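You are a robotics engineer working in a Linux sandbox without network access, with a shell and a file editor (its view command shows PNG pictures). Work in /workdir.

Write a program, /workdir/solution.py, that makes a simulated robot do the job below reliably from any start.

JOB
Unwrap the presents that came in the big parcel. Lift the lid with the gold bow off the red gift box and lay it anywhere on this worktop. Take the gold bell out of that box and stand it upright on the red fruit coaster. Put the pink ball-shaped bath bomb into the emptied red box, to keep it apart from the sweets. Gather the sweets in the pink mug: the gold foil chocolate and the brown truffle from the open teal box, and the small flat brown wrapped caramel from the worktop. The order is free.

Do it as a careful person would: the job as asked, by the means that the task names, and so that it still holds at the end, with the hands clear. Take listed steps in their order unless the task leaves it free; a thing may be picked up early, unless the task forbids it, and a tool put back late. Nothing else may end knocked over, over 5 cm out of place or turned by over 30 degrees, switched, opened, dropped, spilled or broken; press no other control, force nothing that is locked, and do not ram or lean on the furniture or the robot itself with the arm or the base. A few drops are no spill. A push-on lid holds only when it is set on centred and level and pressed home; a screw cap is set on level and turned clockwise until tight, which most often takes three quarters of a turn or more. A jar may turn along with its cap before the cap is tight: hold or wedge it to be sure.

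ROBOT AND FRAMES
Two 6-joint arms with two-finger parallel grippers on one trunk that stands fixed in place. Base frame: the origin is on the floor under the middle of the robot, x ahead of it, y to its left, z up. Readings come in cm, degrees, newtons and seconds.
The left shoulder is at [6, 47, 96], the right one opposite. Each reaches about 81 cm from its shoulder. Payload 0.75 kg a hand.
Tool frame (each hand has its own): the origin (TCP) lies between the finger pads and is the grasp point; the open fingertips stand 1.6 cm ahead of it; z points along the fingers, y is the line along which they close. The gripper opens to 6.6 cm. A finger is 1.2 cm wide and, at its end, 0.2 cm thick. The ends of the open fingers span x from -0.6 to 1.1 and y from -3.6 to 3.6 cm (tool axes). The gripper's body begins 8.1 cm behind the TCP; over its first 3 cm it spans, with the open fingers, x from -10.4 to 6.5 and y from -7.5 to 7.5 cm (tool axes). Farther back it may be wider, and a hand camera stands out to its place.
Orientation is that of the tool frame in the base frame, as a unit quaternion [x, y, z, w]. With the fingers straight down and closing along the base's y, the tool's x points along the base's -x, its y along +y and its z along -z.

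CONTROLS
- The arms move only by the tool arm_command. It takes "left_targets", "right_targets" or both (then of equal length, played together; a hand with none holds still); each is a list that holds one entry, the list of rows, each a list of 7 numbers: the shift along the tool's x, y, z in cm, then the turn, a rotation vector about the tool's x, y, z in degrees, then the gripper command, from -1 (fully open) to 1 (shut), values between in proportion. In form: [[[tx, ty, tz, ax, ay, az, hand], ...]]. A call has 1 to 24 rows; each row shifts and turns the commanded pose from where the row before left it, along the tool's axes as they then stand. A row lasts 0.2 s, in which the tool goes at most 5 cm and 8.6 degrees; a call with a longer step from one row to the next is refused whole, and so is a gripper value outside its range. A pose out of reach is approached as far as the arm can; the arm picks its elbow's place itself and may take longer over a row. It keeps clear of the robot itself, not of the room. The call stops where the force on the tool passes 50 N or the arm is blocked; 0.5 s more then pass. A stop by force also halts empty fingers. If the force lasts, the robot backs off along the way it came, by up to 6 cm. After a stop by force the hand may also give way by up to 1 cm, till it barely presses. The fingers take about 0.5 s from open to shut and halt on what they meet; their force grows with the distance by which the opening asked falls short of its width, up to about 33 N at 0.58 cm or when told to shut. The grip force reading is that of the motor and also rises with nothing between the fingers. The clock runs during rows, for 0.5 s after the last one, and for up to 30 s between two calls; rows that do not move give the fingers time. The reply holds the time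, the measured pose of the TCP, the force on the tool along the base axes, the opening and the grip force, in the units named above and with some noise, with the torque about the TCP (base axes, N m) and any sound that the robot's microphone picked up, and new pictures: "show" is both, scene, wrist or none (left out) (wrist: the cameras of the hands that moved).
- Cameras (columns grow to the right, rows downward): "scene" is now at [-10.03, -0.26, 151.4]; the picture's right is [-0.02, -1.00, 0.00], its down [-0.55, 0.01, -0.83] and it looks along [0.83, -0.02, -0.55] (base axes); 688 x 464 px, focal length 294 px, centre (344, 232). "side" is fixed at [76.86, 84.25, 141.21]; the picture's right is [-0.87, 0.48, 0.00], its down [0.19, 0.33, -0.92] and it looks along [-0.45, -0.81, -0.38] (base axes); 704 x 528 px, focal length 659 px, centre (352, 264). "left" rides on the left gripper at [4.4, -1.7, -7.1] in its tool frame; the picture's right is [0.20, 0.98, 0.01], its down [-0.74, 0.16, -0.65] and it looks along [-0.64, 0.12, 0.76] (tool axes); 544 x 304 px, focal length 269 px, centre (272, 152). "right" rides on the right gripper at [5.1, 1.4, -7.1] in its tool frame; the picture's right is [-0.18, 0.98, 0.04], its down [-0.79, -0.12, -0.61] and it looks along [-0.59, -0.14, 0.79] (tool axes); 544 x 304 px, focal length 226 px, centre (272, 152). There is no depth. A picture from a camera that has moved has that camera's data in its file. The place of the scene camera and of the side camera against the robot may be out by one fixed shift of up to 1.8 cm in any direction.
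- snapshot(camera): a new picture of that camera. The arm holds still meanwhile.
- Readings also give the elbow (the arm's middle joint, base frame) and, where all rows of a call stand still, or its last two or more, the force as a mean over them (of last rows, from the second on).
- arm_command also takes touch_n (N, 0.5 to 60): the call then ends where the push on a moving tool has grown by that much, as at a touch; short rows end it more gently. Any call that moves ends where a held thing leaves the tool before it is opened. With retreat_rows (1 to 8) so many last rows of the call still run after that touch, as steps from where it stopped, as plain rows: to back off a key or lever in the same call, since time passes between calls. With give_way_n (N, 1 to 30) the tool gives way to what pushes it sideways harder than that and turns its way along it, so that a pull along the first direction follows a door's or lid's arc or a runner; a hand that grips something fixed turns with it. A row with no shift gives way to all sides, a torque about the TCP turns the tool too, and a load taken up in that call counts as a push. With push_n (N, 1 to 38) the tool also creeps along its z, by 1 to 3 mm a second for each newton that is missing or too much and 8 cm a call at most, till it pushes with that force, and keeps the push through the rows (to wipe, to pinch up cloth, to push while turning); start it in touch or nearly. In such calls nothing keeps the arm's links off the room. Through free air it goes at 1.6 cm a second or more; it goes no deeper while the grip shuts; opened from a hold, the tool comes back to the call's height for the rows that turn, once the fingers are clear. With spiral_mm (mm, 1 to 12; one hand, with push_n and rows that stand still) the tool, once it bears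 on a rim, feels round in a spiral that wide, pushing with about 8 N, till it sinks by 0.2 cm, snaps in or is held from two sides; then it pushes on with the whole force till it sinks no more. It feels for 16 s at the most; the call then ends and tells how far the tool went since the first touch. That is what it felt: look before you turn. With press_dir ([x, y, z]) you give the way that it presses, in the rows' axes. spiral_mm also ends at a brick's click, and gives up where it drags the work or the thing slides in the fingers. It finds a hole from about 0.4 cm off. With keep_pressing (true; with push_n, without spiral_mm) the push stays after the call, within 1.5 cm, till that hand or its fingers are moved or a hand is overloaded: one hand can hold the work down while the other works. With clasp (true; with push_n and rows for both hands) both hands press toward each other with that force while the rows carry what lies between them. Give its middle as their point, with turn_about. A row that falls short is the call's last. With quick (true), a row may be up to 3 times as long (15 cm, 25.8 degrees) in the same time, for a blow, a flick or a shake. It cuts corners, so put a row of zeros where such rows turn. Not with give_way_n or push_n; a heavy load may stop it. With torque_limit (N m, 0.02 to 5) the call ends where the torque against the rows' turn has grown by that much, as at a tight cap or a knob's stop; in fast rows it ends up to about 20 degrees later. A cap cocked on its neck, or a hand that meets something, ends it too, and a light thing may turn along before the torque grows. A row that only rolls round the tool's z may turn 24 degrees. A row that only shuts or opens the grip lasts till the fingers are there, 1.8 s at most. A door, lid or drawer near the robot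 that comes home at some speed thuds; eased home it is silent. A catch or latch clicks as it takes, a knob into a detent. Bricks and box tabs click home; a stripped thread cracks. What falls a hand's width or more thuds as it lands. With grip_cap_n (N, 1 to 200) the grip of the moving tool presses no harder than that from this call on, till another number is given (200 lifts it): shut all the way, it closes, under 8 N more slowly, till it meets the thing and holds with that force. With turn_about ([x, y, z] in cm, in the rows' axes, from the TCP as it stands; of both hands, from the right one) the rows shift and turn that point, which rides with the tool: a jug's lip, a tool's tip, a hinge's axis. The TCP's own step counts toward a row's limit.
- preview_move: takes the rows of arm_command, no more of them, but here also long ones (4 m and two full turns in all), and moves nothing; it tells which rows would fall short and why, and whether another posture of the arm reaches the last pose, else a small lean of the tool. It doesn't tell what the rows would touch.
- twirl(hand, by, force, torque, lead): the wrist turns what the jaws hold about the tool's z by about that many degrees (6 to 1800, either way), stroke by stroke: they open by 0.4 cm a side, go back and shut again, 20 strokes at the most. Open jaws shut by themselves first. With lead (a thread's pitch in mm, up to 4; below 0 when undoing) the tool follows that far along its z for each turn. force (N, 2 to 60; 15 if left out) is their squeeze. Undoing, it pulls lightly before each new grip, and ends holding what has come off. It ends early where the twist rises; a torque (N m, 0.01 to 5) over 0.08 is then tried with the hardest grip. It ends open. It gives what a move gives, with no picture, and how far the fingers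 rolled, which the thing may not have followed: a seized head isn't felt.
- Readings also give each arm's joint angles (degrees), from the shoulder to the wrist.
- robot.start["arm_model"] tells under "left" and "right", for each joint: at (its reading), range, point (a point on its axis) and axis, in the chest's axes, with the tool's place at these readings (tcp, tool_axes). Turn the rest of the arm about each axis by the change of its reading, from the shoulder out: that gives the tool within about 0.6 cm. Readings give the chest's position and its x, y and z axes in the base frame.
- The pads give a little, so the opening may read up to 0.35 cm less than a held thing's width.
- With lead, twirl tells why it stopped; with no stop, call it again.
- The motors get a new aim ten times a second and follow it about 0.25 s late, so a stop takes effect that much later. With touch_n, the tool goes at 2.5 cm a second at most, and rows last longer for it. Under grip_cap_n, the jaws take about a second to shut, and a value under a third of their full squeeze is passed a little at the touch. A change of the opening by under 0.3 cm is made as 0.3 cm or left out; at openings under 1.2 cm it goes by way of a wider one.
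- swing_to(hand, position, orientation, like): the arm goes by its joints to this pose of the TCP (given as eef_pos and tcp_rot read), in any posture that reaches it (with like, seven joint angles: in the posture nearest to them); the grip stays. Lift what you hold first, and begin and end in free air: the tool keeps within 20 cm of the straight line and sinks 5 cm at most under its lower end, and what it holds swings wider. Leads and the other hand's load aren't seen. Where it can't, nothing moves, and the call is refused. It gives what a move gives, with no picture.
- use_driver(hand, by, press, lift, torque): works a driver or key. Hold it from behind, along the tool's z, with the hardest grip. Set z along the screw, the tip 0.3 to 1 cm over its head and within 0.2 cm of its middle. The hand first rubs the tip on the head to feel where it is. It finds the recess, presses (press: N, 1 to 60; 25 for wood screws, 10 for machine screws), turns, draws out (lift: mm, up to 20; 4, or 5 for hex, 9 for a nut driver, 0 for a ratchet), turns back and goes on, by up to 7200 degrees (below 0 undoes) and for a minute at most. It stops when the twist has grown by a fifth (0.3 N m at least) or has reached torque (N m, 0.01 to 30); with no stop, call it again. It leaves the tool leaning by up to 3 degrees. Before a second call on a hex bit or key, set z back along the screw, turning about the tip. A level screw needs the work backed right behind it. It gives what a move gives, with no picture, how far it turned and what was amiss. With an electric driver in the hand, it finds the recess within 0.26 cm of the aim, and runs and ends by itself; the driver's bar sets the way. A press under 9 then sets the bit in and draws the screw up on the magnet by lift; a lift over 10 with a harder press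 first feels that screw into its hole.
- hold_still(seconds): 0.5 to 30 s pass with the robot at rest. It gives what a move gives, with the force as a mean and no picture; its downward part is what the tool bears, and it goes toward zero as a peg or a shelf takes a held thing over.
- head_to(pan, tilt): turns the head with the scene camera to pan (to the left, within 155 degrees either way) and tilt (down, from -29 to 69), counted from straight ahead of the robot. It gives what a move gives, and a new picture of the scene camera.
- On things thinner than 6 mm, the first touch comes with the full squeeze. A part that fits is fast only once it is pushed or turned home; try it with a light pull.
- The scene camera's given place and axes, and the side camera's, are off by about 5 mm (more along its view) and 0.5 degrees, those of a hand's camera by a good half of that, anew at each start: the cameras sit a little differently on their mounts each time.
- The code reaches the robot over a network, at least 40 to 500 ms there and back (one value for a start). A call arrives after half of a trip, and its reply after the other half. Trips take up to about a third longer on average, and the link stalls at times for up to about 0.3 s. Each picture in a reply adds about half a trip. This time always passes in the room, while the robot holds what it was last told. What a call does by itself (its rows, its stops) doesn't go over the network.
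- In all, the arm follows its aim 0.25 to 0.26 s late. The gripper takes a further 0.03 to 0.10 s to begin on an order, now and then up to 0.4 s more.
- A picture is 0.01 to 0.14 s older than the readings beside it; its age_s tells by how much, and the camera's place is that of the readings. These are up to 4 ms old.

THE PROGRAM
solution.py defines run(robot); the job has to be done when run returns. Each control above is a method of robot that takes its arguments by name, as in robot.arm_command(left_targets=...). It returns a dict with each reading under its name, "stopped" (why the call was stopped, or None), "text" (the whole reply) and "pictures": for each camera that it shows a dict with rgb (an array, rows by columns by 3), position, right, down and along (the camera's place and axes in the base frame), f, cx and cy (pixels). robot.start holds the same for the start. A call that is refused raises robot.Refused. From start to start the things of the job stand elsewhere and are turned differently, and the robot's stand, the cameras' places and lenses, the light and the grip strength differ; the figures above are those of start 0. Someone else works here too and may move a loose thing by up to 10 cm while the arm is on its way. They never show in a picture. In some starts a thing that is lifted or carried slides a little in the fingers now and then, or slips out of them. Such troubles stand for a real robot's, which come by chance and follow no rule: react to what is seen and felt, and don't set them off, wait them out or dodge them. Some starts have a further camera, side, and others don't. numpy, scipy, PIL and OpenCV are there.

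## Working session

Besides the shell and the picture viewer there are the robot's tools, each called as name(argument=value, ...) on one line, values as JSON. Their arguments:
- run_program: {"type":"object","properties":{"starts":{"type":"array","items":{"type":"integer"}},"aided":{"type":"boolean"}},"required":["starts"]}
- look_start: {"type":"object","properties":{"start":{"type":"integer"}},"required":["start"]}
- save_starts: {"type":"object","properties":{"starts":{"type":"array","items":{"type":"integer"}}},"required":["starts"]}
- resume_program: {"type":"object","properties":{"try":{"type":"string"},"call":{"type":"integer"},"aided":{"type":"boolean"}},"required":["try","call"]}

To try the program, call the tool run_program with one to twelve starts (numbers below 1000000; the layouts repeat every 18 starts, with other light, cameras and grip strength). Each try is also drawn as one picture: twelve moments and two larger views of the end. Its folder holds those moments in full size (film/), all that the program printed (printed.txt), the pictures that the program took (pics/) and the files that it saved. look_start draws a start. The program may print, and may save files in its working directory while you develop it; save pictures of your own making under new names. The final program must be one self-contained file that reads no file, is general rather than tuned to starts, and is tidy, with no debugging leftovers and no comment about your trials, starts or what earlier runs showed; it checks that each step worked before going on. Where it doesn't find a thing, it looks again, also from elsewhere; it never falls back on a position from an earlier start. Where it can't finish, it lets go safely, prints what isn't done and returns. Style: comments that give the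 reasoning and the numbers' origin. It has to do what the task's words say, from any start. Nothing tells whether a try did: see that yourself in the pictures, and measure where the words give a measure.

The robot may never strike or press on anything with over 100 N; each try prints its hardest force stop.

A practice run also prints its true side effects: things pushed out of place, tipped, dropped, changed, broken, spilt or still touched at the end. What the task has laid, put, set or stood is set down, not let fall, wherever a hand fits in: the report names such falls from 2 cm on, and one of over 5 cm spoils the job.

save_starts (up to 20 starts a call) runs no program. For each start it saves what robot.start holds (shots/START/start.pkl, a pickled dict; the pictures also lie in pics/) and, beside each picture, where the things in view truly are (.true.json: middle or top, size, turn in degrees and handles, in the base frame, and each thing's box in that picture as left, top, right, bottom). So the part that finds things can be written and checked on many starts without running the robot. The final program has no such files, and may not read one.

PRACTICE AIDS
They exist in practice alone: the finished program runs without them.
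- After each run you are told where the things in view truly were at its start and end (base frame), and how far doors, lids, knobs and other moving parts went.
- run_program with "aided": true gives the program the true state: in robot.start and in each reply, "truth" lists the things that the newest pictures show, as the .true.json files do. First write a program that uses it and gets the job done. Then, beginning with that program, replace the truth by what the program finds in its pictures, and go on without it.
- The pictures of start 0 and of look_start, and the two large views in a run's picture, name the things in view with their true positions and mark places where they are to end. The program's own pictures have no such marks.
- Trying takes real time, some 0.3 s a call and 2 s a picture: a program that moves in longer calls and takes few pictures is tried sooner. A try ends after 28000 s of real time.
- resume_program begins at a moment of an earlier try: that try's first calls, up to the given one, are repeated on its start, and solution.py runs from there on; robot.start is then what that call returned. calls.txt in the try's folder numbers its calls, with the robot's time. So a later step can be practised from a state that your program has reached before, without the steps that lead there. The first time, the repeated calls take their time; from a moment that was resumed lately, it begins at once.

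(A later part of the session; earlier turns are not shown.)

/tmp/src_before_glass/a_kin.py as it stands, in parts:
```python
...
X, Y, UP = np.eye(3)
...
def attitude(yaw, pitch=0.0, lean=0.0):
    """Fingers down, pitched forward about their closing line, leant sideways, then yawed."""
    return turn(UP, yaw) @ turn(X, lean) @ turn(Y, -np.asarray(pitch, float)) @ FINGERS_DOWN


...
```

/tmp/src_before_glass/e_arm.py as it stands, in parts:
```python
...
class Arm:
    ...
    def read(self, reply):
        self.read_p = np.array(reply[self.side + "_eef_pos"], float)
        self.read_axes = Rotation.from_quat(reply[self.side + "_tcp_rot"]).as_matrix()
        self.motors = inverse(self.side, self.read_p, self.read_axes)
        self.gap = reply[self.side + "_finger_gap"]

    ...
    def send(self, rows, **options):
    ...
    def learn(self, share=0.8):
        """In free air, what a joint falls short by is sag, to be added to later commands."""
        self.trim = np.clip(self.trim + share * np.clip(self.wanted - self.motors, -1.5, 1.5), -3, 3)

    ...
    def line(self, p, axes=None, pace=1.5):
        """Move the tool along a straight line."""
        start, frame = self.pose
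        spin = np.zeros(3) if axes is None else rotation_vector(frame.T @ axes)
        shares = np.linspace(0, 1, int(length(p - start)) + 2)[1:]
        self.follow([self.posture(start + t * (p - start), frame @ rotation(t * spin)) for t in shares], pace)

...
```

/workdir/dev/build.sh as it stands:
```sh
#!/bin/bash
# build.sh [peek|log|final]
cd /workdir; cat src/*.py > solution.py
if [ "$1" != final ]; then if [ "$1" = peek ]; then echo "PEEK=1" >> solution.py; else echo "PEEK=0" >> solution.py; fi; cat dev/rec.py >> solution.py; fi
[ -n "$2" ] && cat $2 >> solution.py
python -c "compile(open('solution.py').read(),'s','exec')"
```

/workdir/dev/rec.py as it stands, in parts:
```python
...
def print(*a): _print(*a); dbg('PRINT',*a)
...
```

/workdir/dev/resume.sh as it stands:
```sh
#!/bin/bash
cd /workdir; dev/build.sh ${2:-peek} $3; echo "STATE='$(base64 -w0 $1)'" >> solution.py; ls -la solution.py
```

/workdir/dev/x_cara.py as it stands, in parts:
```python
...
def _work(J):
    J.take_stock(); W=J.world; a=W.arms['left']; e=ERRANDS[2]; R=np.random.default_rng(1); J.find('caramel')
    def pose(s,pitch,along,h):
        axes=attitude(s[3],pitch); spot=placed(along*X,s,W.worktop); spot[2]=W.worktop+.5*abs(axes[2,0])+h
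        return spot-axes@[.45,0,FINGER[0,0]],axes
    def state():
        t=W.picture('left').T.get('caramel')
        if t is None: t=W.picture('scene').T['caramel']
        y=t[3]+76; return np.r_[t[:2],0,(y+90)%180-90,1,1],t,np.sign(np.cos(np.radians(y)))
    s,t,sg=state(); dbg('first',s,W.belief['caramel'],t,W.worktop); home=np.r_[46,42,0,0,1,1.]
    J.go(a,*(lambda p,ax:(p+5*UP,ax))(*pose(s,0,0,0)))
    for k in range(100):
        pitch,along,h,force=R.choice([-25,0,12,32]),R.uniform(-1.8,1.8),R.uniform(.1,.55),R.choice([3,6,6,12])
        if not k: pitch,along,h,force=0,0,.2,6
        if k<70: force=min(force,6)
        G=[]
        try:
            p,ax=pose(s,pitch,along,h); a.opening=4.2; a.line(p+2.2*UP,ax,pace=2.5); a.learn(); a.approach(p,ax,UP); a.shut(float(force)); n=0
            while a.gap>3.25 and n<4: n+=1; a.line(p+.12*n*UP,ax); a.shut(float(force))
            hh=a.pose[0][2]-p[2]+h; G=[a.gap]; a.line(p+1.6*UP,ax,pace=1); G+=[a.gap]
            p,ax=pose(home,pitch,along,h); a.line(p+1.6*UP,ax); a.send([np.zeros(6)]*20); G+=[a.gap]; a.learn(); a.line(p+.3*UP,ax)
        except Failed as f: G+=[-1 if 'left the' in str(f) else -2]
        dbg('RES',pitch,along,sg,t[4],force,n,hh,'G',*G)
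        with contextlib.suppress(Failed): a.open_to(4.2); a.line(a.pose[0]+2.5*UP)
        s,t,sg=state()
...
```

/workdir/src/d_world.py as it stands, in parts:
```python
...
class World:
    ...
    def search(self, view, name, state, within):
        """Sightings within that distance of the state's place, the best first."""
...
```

View /tmp/m.png

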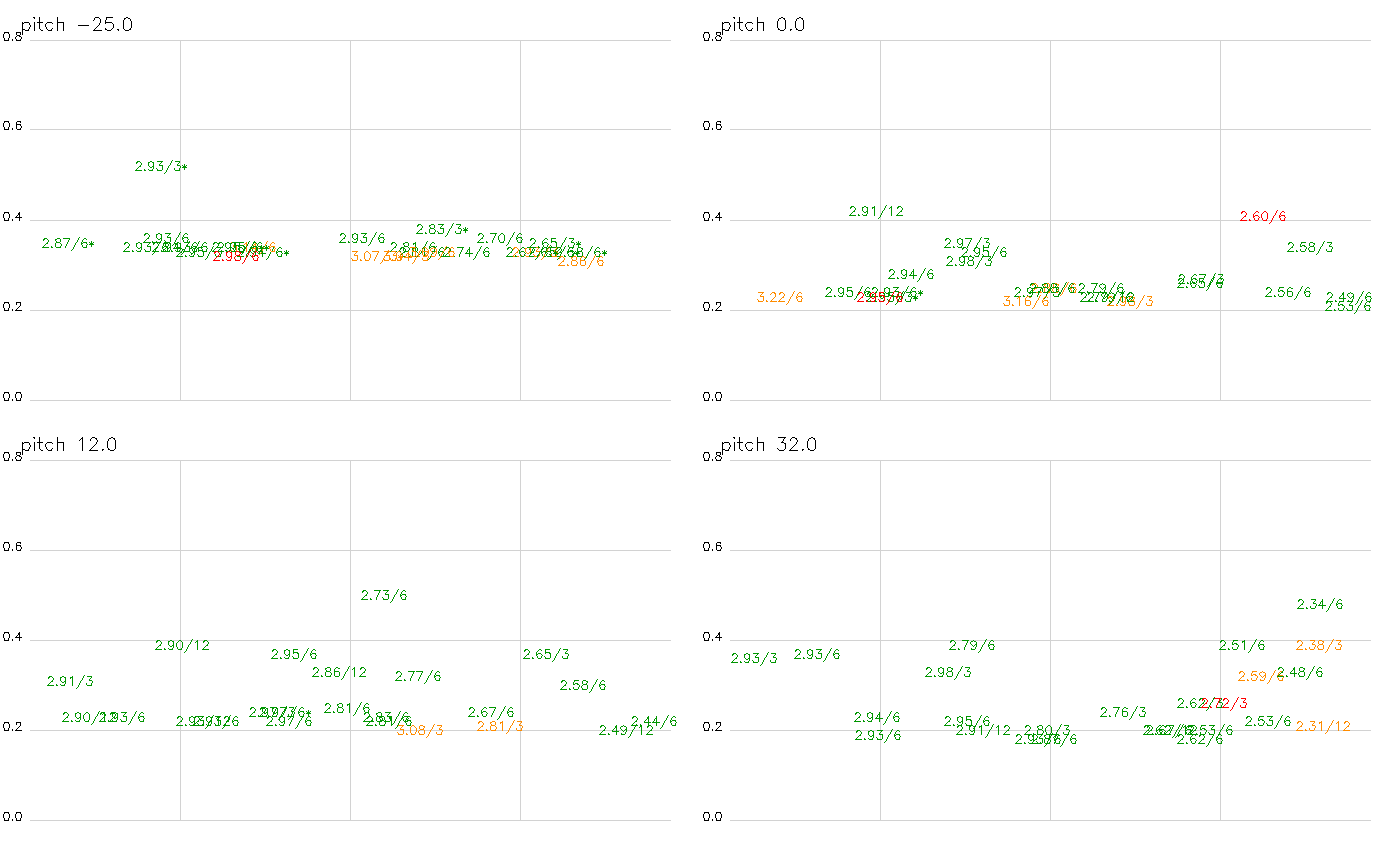

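```bash
cd /workdir && grep -E 'STOPPED|RES.* -1$' runs/042_start159/out.txt | cut -c1-90; grep -E 'shut|approach|view' runs/041_start159/out.txt | grep -B2 -E '^(122|314|343|474|504|629|652) ' | grep -v '^--' | cut -c1-110 | paste - - -;  python - <<'EOF'
import re,cv2,numpy as np
L=open('/workdir/runs/041_start159/out.txt').read().split('\n'); ims=[]
for i,l in enumerate(L):
    if 'shut' in l and 'approach' in L[i-1]:
        n=int(re.search(r'view(\d+)',L[i-2])[1]); im=cv2.imread(f'/workdir/runs/041_start159/v{n:02}.jpg')[200:600,360:760]; im=cv2.resize(im,(260,260)); im=((im/255.)**.7*255).astype(np.uint8)
        r=next(x for x in L[i:] if 'RES' in x); cv2.putText(im,l[:4]+r.split('RES')[1][:20],(2,14),0,.45,(0,255,255)); ims.append(im)
ims+=[ims[0]*0]*(-len(ims)%6); cv2.imwrite('/tmp/m.png',np.vstack([np.hstack(ims[i:i+6]) for i in range(0,len(ims),6)]))
EOF
```

```text
1003 STOPPED stopped in row 5 (left hand): the held thing left the tool; the commanded pos
1003 RES 32 -1.00 -1.00 0.00 3 0 0.25 G 2.72 -1
1039 STOPPED stopped in row 5 (left hand): the held thing left the tool; the commanded pos
1039 RES 0 1.02 -1.00 0.00 6 0 0.22 G 2.95 -1
1089 STOPPED stopped in row 1 (left hand): the held thing left the tool; the commanded pos
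1089 RES 0 -1.23 -1.00 0.00 6 0 0.40 G 2.60 2.45 -1
1404 STOPPED stopped in row 5 (left hand): the held thing left the tool; the commanded pos
1404 RES -25 0.69 -1.00 0.00 6 0 0.31 G 2.98 -1
117 view35 l cara: teal- mug999,999 CARA0 	120   approach True (0,0,0)(0,1,0)(0,1,0) off [-0.   -0.05  0.03]	122   shut 2.59 4.10
309 view55 l cara: CARA0 	312   approach True (1,0,0)(0,0,0)(0,0,-1) off [0.03 0.04 0.15]	314   shut 4.14 3.80
338 view59 l cara: CARA0 	341   approach True (0,-1,0)(0,0,0)(0,0,-2) off [-0.01  0.04  0.17]	343   shut 3.63 3.90
469 view76 l cara: CARA0 	472   approach True (0,0,1)(0,0,0)(-1,-1,-2) off [0.09 0.14 0.18]	474   shut 4.07 4.20
499 view81 l cara: CARA0 	502   approach True (-1,0,0)(0,0,0)(0,0,-1) off [0.01 0.05 0.11]	504   shut 3.91 3.60
624 view93 l cara: CARA0 	627   approach True (0,0,-1)(0,0,1)(-1,0,-2) off [0.05 0.04 0.19]	629   shut 2.45 5.40
647 view97 l cara: CARA0 	650   approach True (0,1,0)(0,0,0)(-1,-1,-2) off [0.07 0.11 0.18]	652   shut 4.28 4.20
```

View /tmp/m.png

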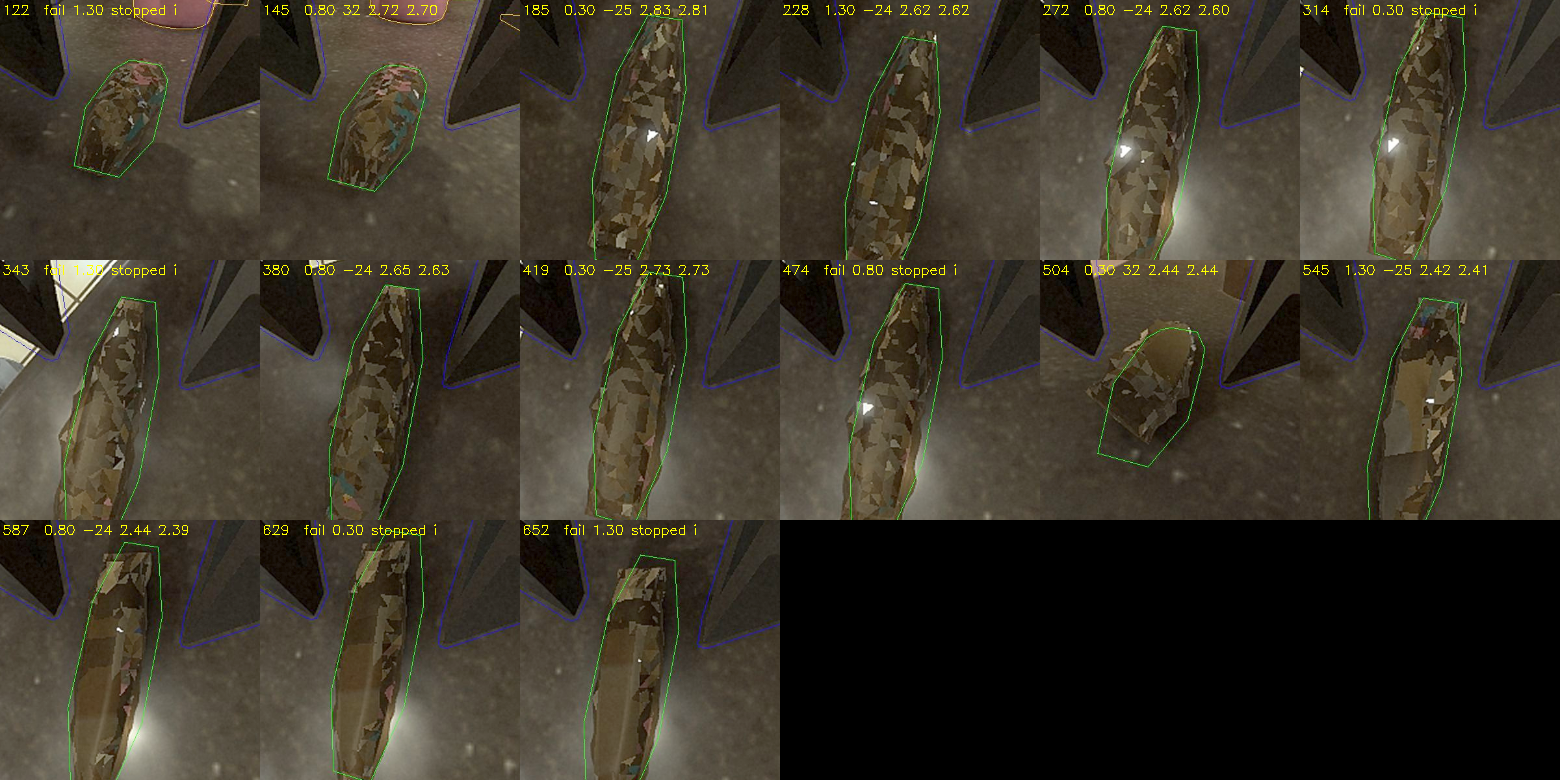

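```bash
cd /workdir && python - <<'EOF'
s=open('dev/x_cara.py').read()
s=s.replace("range(100)","range(96)").replace("R.choice([-25,0,12,32]),R.uniform(-1.8,1.8),R.uniform(.1,.55),R.choice([3,6,6,12])","(-25,5,32)[k%3],(-1.3,-.5,.5,1.3)[k%4],.2,(6,14,25)[k//3%3]").replace("        if k<70: force=min(force,6)\n","")
s=s.replace("G=[a.gap]; a.line(p+1.6*UP,ax,pace=1)","G=[a.gap]; a.line(p+4*UP,ax,pace=1)")
s=s.replace("a.line(p+1.6*UP,ax); a.send([np.zeros(6)]*20); G+=[a.gap]; a.learn(); a.line(p+.3*UP,ax)","a.line(p+6*UP,ax,pace=2.5); a.line(p+6*UP,attitude(0,{-25:30,5:50,32:-23,0:30}[pitch]),pace=2.5); a.line(p+6*UP,ax,pace=2.5); G+=[a.gap]; a.line(p+2*UP,ax); a.learn(); a.line(p+.3*UP,ax)")
s=s.replace("home=np.r_[46,42,","home=np.r_[42,42,")
open('dev/x_cara.py','w').write(s)
EOF
dev/resume.sh runs/039_start159/state_102_cara.pkl log dev/x_cara.py
```

```text
-rw-r--r-- 1 agent agent 792120 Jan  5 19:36 solution.py
```

resume_program(try="039_start159", call=102, aided=true)

```text
start 159: the program ran to its end; ended at 2963 s after 1431 calls; force stops 0; side effects: none; picture: runs/043_start159/film.png
truly, at the start (base frame, cm): box lid middle [52.3, 4.9, 100.5], turned -85.0 degrees; fruit coaster middle [64.7, 18.8, 91.0], turned -99.0 degrees; wrapped caramel middle [50.4, 39.2, 91.8], turned 91.0 degrees; mug middle [69.2, 32.4, 95.6], turned -77.0 degrees; foil chocolate middle [52.4, 25.3, 92.1], turned -95.0 degrees; chocolate truffle middle [52.3, 21.3, 92.4], turned -95.0 degrees; bath bomb middle [45.4, -36.3, 93.6], turned -137.0 degrees; gift box middle [52.3, 4.9, 95.7], turned -85.0 degrees; wooden star middle [43.1, -65.1, 91.6], turned -94.0 degrees; gift box middle [52.4, 23.3, 94.0], turned -95.0 degrees
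truly, at the end (base frame, cm): box lid middle [52.3, 4.9, 100.5], turned -85.0 degrees; fruit coaster middle [64.7, 18.8, 91.0], turned -99.0 degrees; wrapped caramel middle [42.0, 42.0, 91.8], turned 106.0 degrees; mug middle [69.2, 32.4, 95.6], turned -77.0 degrees; bath bomb middle [45.4, -36.3, 93.6], turned -137.0 degrees; gift box middle [52.3, 4.9, 95.7], turned -85.0 degrees; plastic cup middle [58.9, 52.5, 99.2], turned 65.0 degrees; gift box middle [52.4, 23.3, 94.0], turned -95.0 degrees; mug middle [71.2, 47.6, 95.8], turned -114.0 degrees; wooden star middle [43.1, -65.1, 91.6], turned -94.0 degrees; top kitchen chest drawer middle [65.1, 14.1, 77.6], slid to 0.0 (shut 0.0, open 58.5)
truly, parts that move: top kitchen chest drawer slides from 0 (shut) to 585 (open) mm: 0 at the start, 0 to 0 on the way, 0 at the end; second kitchen chest drawer slides from 0 (shut) to 585 (open) mm: 0 at the start, 0 to 0 on the way, 0 at the end
Not done: bringing the caramel to the mug.
Not done: bringing the lid to the worktop.
Not done: bringing the bell to the coaster.
Not done: bringing the bath bomb to the red box.
```

```bash
cd /workdir && cat > dev/cara.py <<'EOF'
import re,sys,numpy as np
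R=[]
for l in open(f'/workdir/runs/{sys.argv[1]}/out.txt'):
    if 'RES' in l:
        a,g=l.split('RES')[1].split('G'); a=list(map(float,a.split())); g=list(map(float,g.split())); R.append(a+[g[0],g[-1]])
        if g[-1]<1 or g[-2]-g[-1]>.1: print(l.strip())
R=np.array(R); R[:,1]*=R[:,2]; R[:,3]=R[:,3]>30
for c,n in((0,'pitch'),(1,'along'),(3,'flipped'),(4,'force')): print(n,[(float(v),int((R[R[:,c]==v,-1]==-1).sum()),int((R[:,c]==v).sum())) for v in np.unique(R[:,c])])
EOF
python dev/cara.py 043_start159
```

```text
131 RES 5 -0.50 -1.00 0.00 6 0 0.19 G 2.76 -1
216 RES 5 1.30 -1.00 0.00 25 0 0.22 G 2.86 -1
270 RES 32 1.30 -1.00 0.00 6 0 0.18 G 2.94 -1
568 RES 5 1.30 -1.00 0.00 14 0 0.20 G 2.88 -1
870 RES -25 1.30 -1.00 0.00 25 0 0.30 G 2.86 2.86 -1
1158 RES 5 0.50 1.00 150.00 25 0 0.21 G 2.37 2.37 2.13
1168 RES 32 1.30 1.00 150.00 25 0 0.15 G 2.23 -1
1367 RES -25 -1.30 1.00 150.00 14 0 0.30 G 2.16 -1
1423 RES 5 -1.30 1.00 150.00 25 0 0.24 G 2.55 2.55 -1
pitch [(-25.0, 2, 31), (0.0, 0, 1), (5.0, 4, 32), (32.0, 2, 32)]
along [(-1.3, 6, 25), (-0.5, 0, 24), (-0.0, 0, 1), (0.5, 1, 24), (1.3, 1, 22)]
flipped [(0.0, 5, 59), (1.0, 3, 37)]
force [(6.0, 2, 33), (14.0, 2, 33), (25.0, 4, 30)]
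```

```bash
cd /workdir; cat dev/flshow.py dev/cd.py; cat dev/load.py
```

```text
import sys; sys.path.insert(0,'/workdir/dev')
from load import *
src(globals()); F=pickle.load(open('/workdir/dev/fl.pkl','rb')); ims=[]; k=int(sys.argv[1])
for r in sorted(F,key=lambda r:int(r.split('start')[1])%18):
    C=Clutter(); C.votes=F[r][k].astype(np.float32); f=F[r][k+1]; C.rebuild(f)
    b,t,fl=np.moveaxis(C.votes[:,:,3:7].mean(2),2,0); sh=fl/(b+t+0.7)
    im=np.zeros(f.shape+(3,),np.uint8); im[C.free]=60; h=C.heights
    im[h>0]=cv2.applyColorMap(np.clip(h*13,0,255).astype(np.uint8),cv2.COLORMAP_JET)[h>0]; im[f]=(150,150,150)
    if len(sys.argv)>2: im[sh>float(sys.argv[2])]=(255,0,255)
    im=cv2.resize(im[8:68,28:172][::-1,::-1],None,fx=2,fy=2,interpolation=0); cv2.putText(im,f"{int(r.split('start')[1])%18} {r[:3]}",(120,115),0,.4,(0,255,255)); ims.append(np.pad(im,((0,2),(0,3),(0,0))))
ims+=[ims[0]*0]*(-len(ims)%5)
cv2.imwrite('/tmp/m.png',np.vstack([np.hstack(ims[i:i+5]) for i in range(0,len(ims),5)]))
import sys; sys.path.insert(0,'/workdir/dev')
from stock import *
import multiprocessing as mp
D=pickle.load(open('/workdir/dev/stocks.pkl','rb'))
def get(r):
    b,st,casts,votes,t=D[r]
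    V=views('/workdir/runs/'+r); J,W,vs=fresh(V); W.belief.__dict__.update(b); W.standing=set(st); W.casts=casts; W.clutter.votes=votes.astype(np.float32)
    for v in vs: W.enter(v)
    return V,W,vs,t
def one(r):
    V,W,vs,t=get(r); name='caramel'
    W.standing.discard(name); start=np.r_[0,0,0,0,1,1.]
    found=[s for v in vs for s in W.search(W.enter(v),name,start,np.inf)[:4]]
    found=sorted((s for s in found if s.score>.35),key=lambda s:-s.score)
    places=[s for i,s in enumerate(found) if all(length(s.state[:2]-u.state[:2])>3 for u in found[:i])]
    out=[]
    for p in places:
        L=[]
        for v in vs:
            W.enter(v); ev=W.evidence(v,name); s=W.climb(v,name,p.state,ev,1.0); s0=Sighting(v,KINDS[name],p.state,W.worktop,ev)
            if s0.seen>.1: L.append((s.score,s0.score,s.seen,length(s.state[:2]-p.state[:2]),s.state[3]-p.state[3]))
        L=np.array(L); out.append(((np.maximum(L[:,0],0)*(L[:,3]<5)-.3*L[:,2]).sum(),(L[:,1]-.2*L[:,2]).sum(),p.state,L))
    out.sort(key=lambda o:-o[0])
    return r,t,out
if __name__=='__main__':
    R=[r for r in D if r[:3] not in('013','014')]
    res=mp.Pool().map(one,R); pickle.dump(res,open('/tmp/cd.pkl','wb'))
    for r,t,out in res:
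        print(r[9:],len(out),' | '.join(('*' if length(o[2][:2]-t)<3 else '')+f'{o[0]:.1f} {o[1]:.1f} n{len(o[3])} ({o[2][0]:.0f},{o[2][1]:.0f})' for i,o in enumerate(out) if i<4 or length(o[2][:2]-t)<3))
import pickle,glob,sys
def views(d):
    f=open(d+'/views.pkl','rb'); o=[]
    while True:
        try: o.append(pickle.load(f))
        except Exception: return o
def src(g,upto='z'):
    for f in sorted(glob.glob('/workdir/src/*.py')):
        if f.split('/')[-1][0]<=upto: exec(compile(open(f).read(),f,'exec'),g)
def restore(g,d):
    """World and View as they were just before update d"""
    import types,copy,numpy as np
    W=g['World'].__new__(g['World']); W.belief=g['Belief'](); W.belief.__dict__.update(copy.deepcopy(d['belief']))
    W.standing=set(d['standing']); W.casts=d['casts']; W.clutter=g['Clutter'](); W.clutter.set_heights(d['heights'].astype(int)); W.clutter.free=W.clutter.open=d['free']; W.rejected=[]; W.glimpses={}
    W.arms={}
    v=g['View'].__new__(g['View']); v.__dict__.update(d['view']); v.belief=W.belief; v.postures={}
    for s,(q,gap,l) in d['postures'].items():
        if l: L=g['Load'].__new__(g['Load']); L.__dict__.update(l); l=L
        v.postures[s]=(q,gap,l); a=g['Arm'].__new__(g['Arm']); a.side,a.belief,a.motors,a.gap,a.load,a.lens=s,W.belief,q,gap,l,d['lens'][s]; W.arms[s]=a
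    v.smooth=g['blurred'](v.rgb,0.8); v.wobble=np.zeros(6); v.masks={}; v.glimpses={}; v.refresh(); v.T=d['T']; W.enter(v)
    return W,v
```

```bash
cd /workdir && ls && wc -l src/*.py && cat dev/build.sh
```

```text
bak
dev
pics
runs
shots
solution.py
src
start0
tmp
  105 src/a_kin.py
  115 src/b_shapes.py
  354 src/c_vision.py
  453 src/d_world.py
  198 src/e_arm.py
  238 src/f_plan.py
  439 src/g_job.py
 1902 total
#!/bin/bash
# build.sh [peek|log|final]
cd /workdir; cat src/*.py > solution.py
if [ "$1" != final ]; then if [ "$1" = peek ]; then echo "PEEK=1" >> solution.py; else echo "PEEK=0" >> solution.py; fi; cat dev/rec.py >> solution.py; fi
[ -n "$2" ] && cat $2 >> solution.py
python -c "compile(open('solution.py').read(),'s','exec')"
```

```bash
cd /workdir && cat src/f_plan.py
```

```text
# -------------------------------------------------------------------------------------- planning

class Plan:
    """The best tool pose of a family, found by a random search that narrows down on its best finds.

    family(*parameters) gives positions, axes and a cost; nearness to joint bounds and obstacles is added.
    """

    WORST = 30.0  # the cost of fingers 3 mm inside a wall, which a light box still gives way to

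    def __init__(self, world, arm, family, bounds, gap, load=None, ignore=None, vessel=None, margin=0.0, effort=400):
        self.world, self.arm, self.family, self.gap = world, arm, family, gap
        self.load, self.ignore, self.vessel, self.margin = load, ignore, vessel, margin
        low, high = np.array(bounds, float).T
        random = np.random.default_rng(0)
        tries = random.uniform(low, high, (effort * len(low), len(low)))
        for spread in (0.08, 0.04, 0.02, 0.01, 0.0):
            costs = self.rate(tries)
            best = tries[np.argsort(costs)[:12]]
            self.choice, self.cost = best[0], costs.min()
            nearby = np.repeat(best, 15, 0) + random.normal(0, spread, (180, len(low))) * (high - low)
            tries = np.vstack([best, np.clip(nearby, low, high)])

    def rate(self, tries):
        p, axes, cost = self.family(*tries.T)
        q = inverse(self.arm.side, p, axes)
        slack = self.arm.slack(q)
        cost = cost + np.where(slack > 0, 2 * np.exp(-np.abs(slack) / 4), 1000 - slack)
        hopeful = cost < self.WORST
        if hopeful.any():
            rooms = self.world.clearances(self.arm, q[hopeful], self.gap, self.load, self.ignore, self.vessel)
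            rooms -= self.margin
            if not self.margin:
                # The clutter map errs on the large side, so it weighs in but forbids no grip.
                cost[hopeful] += 14 / (1 + np.exp(np.minimum(rooms[0], 9) / np.where(rooms[0] > 0, 0.7, 2.5)))
                rooms = rooms[1:]
            tight = 12 * np.exp(-np.maximum(rooms, -1) / 0.33) + np.exp(-np.maximum(rooms, 0) / 1.2)
            cost[hopeful] += tight.sum(0)
        return np.where(hopeful, cost, cost + 500)

    @property
    def pose(self):
        """The chosen pose, for the things' places as they are now believed."""
        p, axes, _ = self.family(*self.choice[:, None])
        return p[0], axes[0]


def plan_route(world, arm, goal):
    """The postures on the way to goal: the joints turn evenly, and the hand rises over what lies between.

    The way is tried at many heights, and the cheapest course through that grid is found step by step.
    A load goes low, where a slip does least harm; an empty hand gives things a wide berth.
    """
    p, axes, _ = forward(arm.side, np.array([arm.joints, goal]))
    levels = np.sort(np.r_[p[:, 2], world.worktop + np.arange(3, 40, 1.5)])
    first, last = np.searchsorted(levels, p[:, 2])
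    q = np.linspace(*([arm.posture(np.r_[p[i, :2], z], axes[i]) for z in levels] for i in (0, 1)), 30)
    q = arm.bounded(q)
    p, axes, _ = forward(arm.side, q)
    lowest = arm.load.points if arm.load else block((0, 1), (-3.4, 3.4), (TIP,))
    height = p[..., 2] + (axes[..., 2, :] @ lowest.T).min(-1) - world.worktop
    rooms = world.clearances(arm, q.reshape(-1, 6), arm.gap, arm.load).reshape(-1, *height.shape)
    # The clutter map errs on the large side, so it must not outweigh a thing that is surely there.
    rooms = np.array([np.maximum(rooms[0], 0), *np.maximum([*rooms[1:], height], -1)])
    # With these weights a load keeps some 3 cm from everything, and an empty hand 5 cm.
    if arm.load:
        rate = 1 + 50 * np.exp(-rooms / 0.7).sum(0) + 0.2 * np.abs(height)
    else:
        rate = 1 + 50 * np.exp(-rooms / 1.0).sum(0) + 0.1 * np.maximum(15 - height, 0)
    across, upward = (length(np.diff(p, axis=i)) + np.abs(np.diff(q, axis=i)).max(-1) / 5 for i in (0, 1))
    climbs = np.cumsum(np.pad(upward * (rate[:, 1:] + rate[:, :-1]), ((0, 0), (1, 0))), 1)
    strides = np.pad(across * (rate[1:] + rate[:-1]), ((1, 0), (0, 0)))
    totals, origins = np.where(np.arange(len(levels)) == first, 0, np.inf), []
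    for stride, climb in zip(strides, climbs):
        options = (totals + stride)[:, None] + np.abs(climb[:, None] - climb)
        totals = options.min(0)
        origins.append(options.argmin(0))
    route = []
    for postures, origin in zip(q[::-1], origins[::-1]):
        route += [postures[round(k)] for k in np.linspace(last, origin[last], abs(last - origin[last]) + 1)]
        last = origin[last]
    return route[::-1]


def tilted(heading, tilt):
    """Turns that swing what points down toward this heading."""
    return turn(UP, heading) @ turn(Y, -tilt) @ turn(UP, -heading)


def plan_look(world, arm, point, distance, slant, away_from):
    """A pose that shows the point at that slant from above, past the fingers and all else that could hide it."""
    gaze = world.picture(arm.side).clearest_gaze() if arm.load else arm.gaze
    out = bearing(point - SHOULDER[arm.side])
    inside = [name for name in world.standing if world.distance(name, point) < 0]
    vessel = any(KINDS[name].wall for name in inside)

    def family(yaw, heading, tilt, far):
        axes = tilted(out + heading, tilt) @ attitude(out + yaw)
        sight = axes @ gaze
        off_slant = (np.degrees(np.arccos(-sight[:, 2])) - slant) / (10 if vessel else 28)
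        cost = 0.2 * (far - distance) + off_slant ** 2 + (yaw / 70) ** 2 + (tilt * heading / 2000) ** 2
        ray = point - np.arange(2, 20, 1.5)[:, None, None] * sight
        for name in world.standing.difference(inside):
            cost += 1.5 * np.clip(3 - world.distance(name, ray).min(0), 0, 5)
        for earlier in away_from:
            cost += 4 * np.exp(-(length(sight - earlier) / 0.3) ** 2)
        return point - axes @ arm.lens - far[:, None] * sight, axes, cost

    bounds = [(-150, 150), (-60, 60), (-25, 60), (distance, 70)]
    return Plan(world, arm, family, bounds, FULL_GAP, arm.load, margin=2.5)


def lid_grips(world, arm, name):
    """Across the outer end of one of the bow's stiff loops, which stand 1.8 cm high.

    The knot is too low for a firm hold, and near it the ribbon's edge catches on the fingertips.
    """
    def family(pitch, along, loop, flip):
        axes = attitude(world.belief[name][3] + BOW_SKEW + 180 * np.round(flip), pitch)
        spot = (np.sign(loop) * along)[:, None] * turn(UP, BOW_SKEW)[:, 0] + (KINDS[name].high[2] + 1.05) * UP
        return world.at(name, spot) - axes @ [0.45, 0, 0.9], axes, (pitch / 35) ** 2 + 10 * (along - 3.2) ** 2

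    return [Plan(world, arm, family, [band, (2.9, 3.4), (-1, 1), (0, 1)], 4.6, ignore=name)
            for band in ((-25, 20), (20, 38), (38, 56))]


def bell_grips(world, arm, name):
    """Across the bulge of the wooden handle, 7.3 cm above the bell's lip."""
    def family(yaw, pitch, depth):
        axes = attitude(yaw, pitch)
        pinch = 0.4 * X + depth[:, None] * UP
        cost = (pitch / 40) ** 2 + 2 * (depth - 0.2) ** 2
        return world.at(name, (0, 0, 7.3)) - np.einsum("nij,nj->ni", axes, pinch), axes, cost

    return [Plan(world, arm, family, [(-180, 180), band, (0.2, 0.9)], 3.8, ignore=name, vessel=world.vessel_of(name))
            for band in ((-15, 20), (20, 32), (32, 42), (42, 56))]


def bomb_grips(world, arm, name):
    """About its middle. Its belt can be as wide as the open fingers; on a slant it is narrower."""
    width = 2 * KINDS[name].high[0] * world.belief[name][4]
    slant = np.interp(width, (5.9, 6.6), (0, 38))

    def family(yaw, pitch, lean):
        axes = attitude(yaw, pitch, lean)
        p = world.middle(name) - axes @ [0.45, 0, 0.7]
        tips = p[:, None, 2] + axes[:, 2] @ block((0, 1), (-3.4, 3.4), (TIP,)).T - world.worktop
        cost = (pitch / 35) ** 2 + ((np.abs(lean) - slant) / 4) ** 2 + 30 * np.maximum(0.3 - tips.min(1), 0)
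        return p, axes, cost

    return [Plan(world, arm, family, [(-180, 180), pitches, leans], FULL_GAP, ignore=name)
            for pitches in ((-30, 15), (15, 50)) for leans in ((-42, 0), (0, 42))]


def sweet_grips(world, arm, name):
    """About its middle, by the very fingertips, since the fingers hardly fit into the box or the mug."""
    vessel = world.vessel_of(name)

    def family(yaw, pitch, lean):
        axes = attitude(yaw, pitch, lean)
        return world.middle(name) - axes @ [0.45, 0, 1.0], axes, (pitch / 25) ** 2 + (lean / 12) ** 2

    gap = 2 * KINDS[name].high[0] + (0.65 if vessel else 2.0)
    return [Plan(world, arm, family, [(-180, 180), (-35, 45), (-25, 25)], gap, ignore=name, vessel=vessel)]


def caramel_grips(world, arm, name):
    """Across it, behind its middle and on a slant, so that it can be fed into the mug end first.

    Its sides are steep only in their lowest 7 mm, so the fingertips' lower corners all but meet the worktop.
    """
    def family(pitch, along, flip):
        yaw = world.belief[name][3] + flip
        axes = attitude(yaw, pitch)
        spot = world.at(name) - (np.sign(pitch) * along)[:, None] * turn(UP, yaw)[..., 0]
        spot[:, 2] += 0.5 * np.abs(axes[:, 2, 0]) + 0.2
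        return spot - axes @ [0.45, 0, FINGER[0, 0]], axes, (pitch / 45) ** 2 + 2 * (along - 1.3) ** 2

    return [Plan(world, arm, family, [band, (0, 1.3), (flip, flip)], 4.6, ignore=name)
            for band in ((-42, -25), (-25, -5), (5, 32), (32, 50)) for flip in (0, 180)]


def upright_over(load, spot, yaw, tip=0.0):
    """The tool poses that stand the load there, turned to yaw and tipped a little about the closing line."""
    axes = turn(UP, yaw) @ load.axes.T @ turn(Y, -np.asarray(tip, float))
    return spot - axes @ load.foot, axes


def onto_coaster(world, arm, load, gap):
    """Tipped by a few degrees, which gains reach, the broad bell still rocks upright by itself."""
    def family(yaw, tip, dx, dy):
        spot = world.at("coaster") + np.c_[dx, dy, COASTER_HEIGHT + 3.1 * np.abs(np.radians(tip))]
        return *upright_over(load, spot, yaw, tip), (tip / 4) ** 2 + 3 * (dx ** 2 + dy ** 2)

    return Plan(world, arm, family, [(-180, 180), (-9, 9), (-0.7, 0.7), (-0.7, 0.7)], gap + 2, load, "coaster")


def into_red_box(world, arm, load, gap):
    def family(yaw, pitch, lean, dx, dy, above):
        axes = attitude(yaw, pitch, lean)
        spot = world.at("red box") + np.c_[dx, dy, BOX_FLOOR + length(load.middle - load.foot) + above]
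        return spot - axes @ load.middle, axes, (pitch / 25) ** 2 + (lean / 12) ** 2 + 4 * above

    bounds = [(-180, 180), (-30, 35), (-10, 10), (-2, 2), (-2, 2), (0, 1.2)]
    return Plan(world, arm, family, bounds, FULL_GAP, load, vessel="red box")


def into_mug(world, arm, load, gap):
    """As deep as the fingers fit. The caramel is longer than the mug is wide, so it has to go in steeply."""
    long = load.name == "caramel"

    def family(yaw, pitch, lean, dx, dy, height):
        axes = attitude(yaw, pitch, lean)
        cost = 2.5 * (height - MUG_HEIGHT + 3.5) + 0.5 * (dx ** 2 + dy ** 2)
        if long:
            cost += 60 * np.maximum(0.8 - np.abs(axes[:, 2] @ load.axes[:, 0]), 0)
        return world.at("mug") + np.c_[dx, dy, height] - axes @ load.middle, axes, cost

    bounds = [(-180, 180), (-45, 50), (-45, 45), (-1.5, 1.5), (-1.5, 1.5), (MUG_HEIGHT - 3.5, MUG_HEIGHT + 1)]
    return Plan(world, arm, family, bounds, gap + 0.4, load, vessel="mug")


def onto_worktop(world, arm, load, gap, liking):
    """On a bare spot; liking(spots) is the cost of each."""
    free = world.free_radius(load.name)
    outline = (load.points - load.foot) @ load.axes * [1, 1, 0]

    def family(x, y, yaw):
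        spot = np.c_[x, y, np.full(len(x), world.worktop)]
        room = cell_values(free, spot[:, None] + outline @ turn(UP, -yaw)).min(1)
        room = np.minimum(room, cell_values(free, spot) - KINDS[load.name].high[1])
        cost = liking(spot) + 5 * np.exp(-room / 1.5) + 100 * (room <= 0) - 0.5 * np.cos(np.radians(yaw - load.state[3]))
        return *upright_over(load, spot, yaw), cost

    bounds = [(20, 65), (-60, 60), (-180, 180)]
    return Plan(world, arm, family, bounds, min(gap + 2, FULL_GAP), load, load.name, effort=2500)
```

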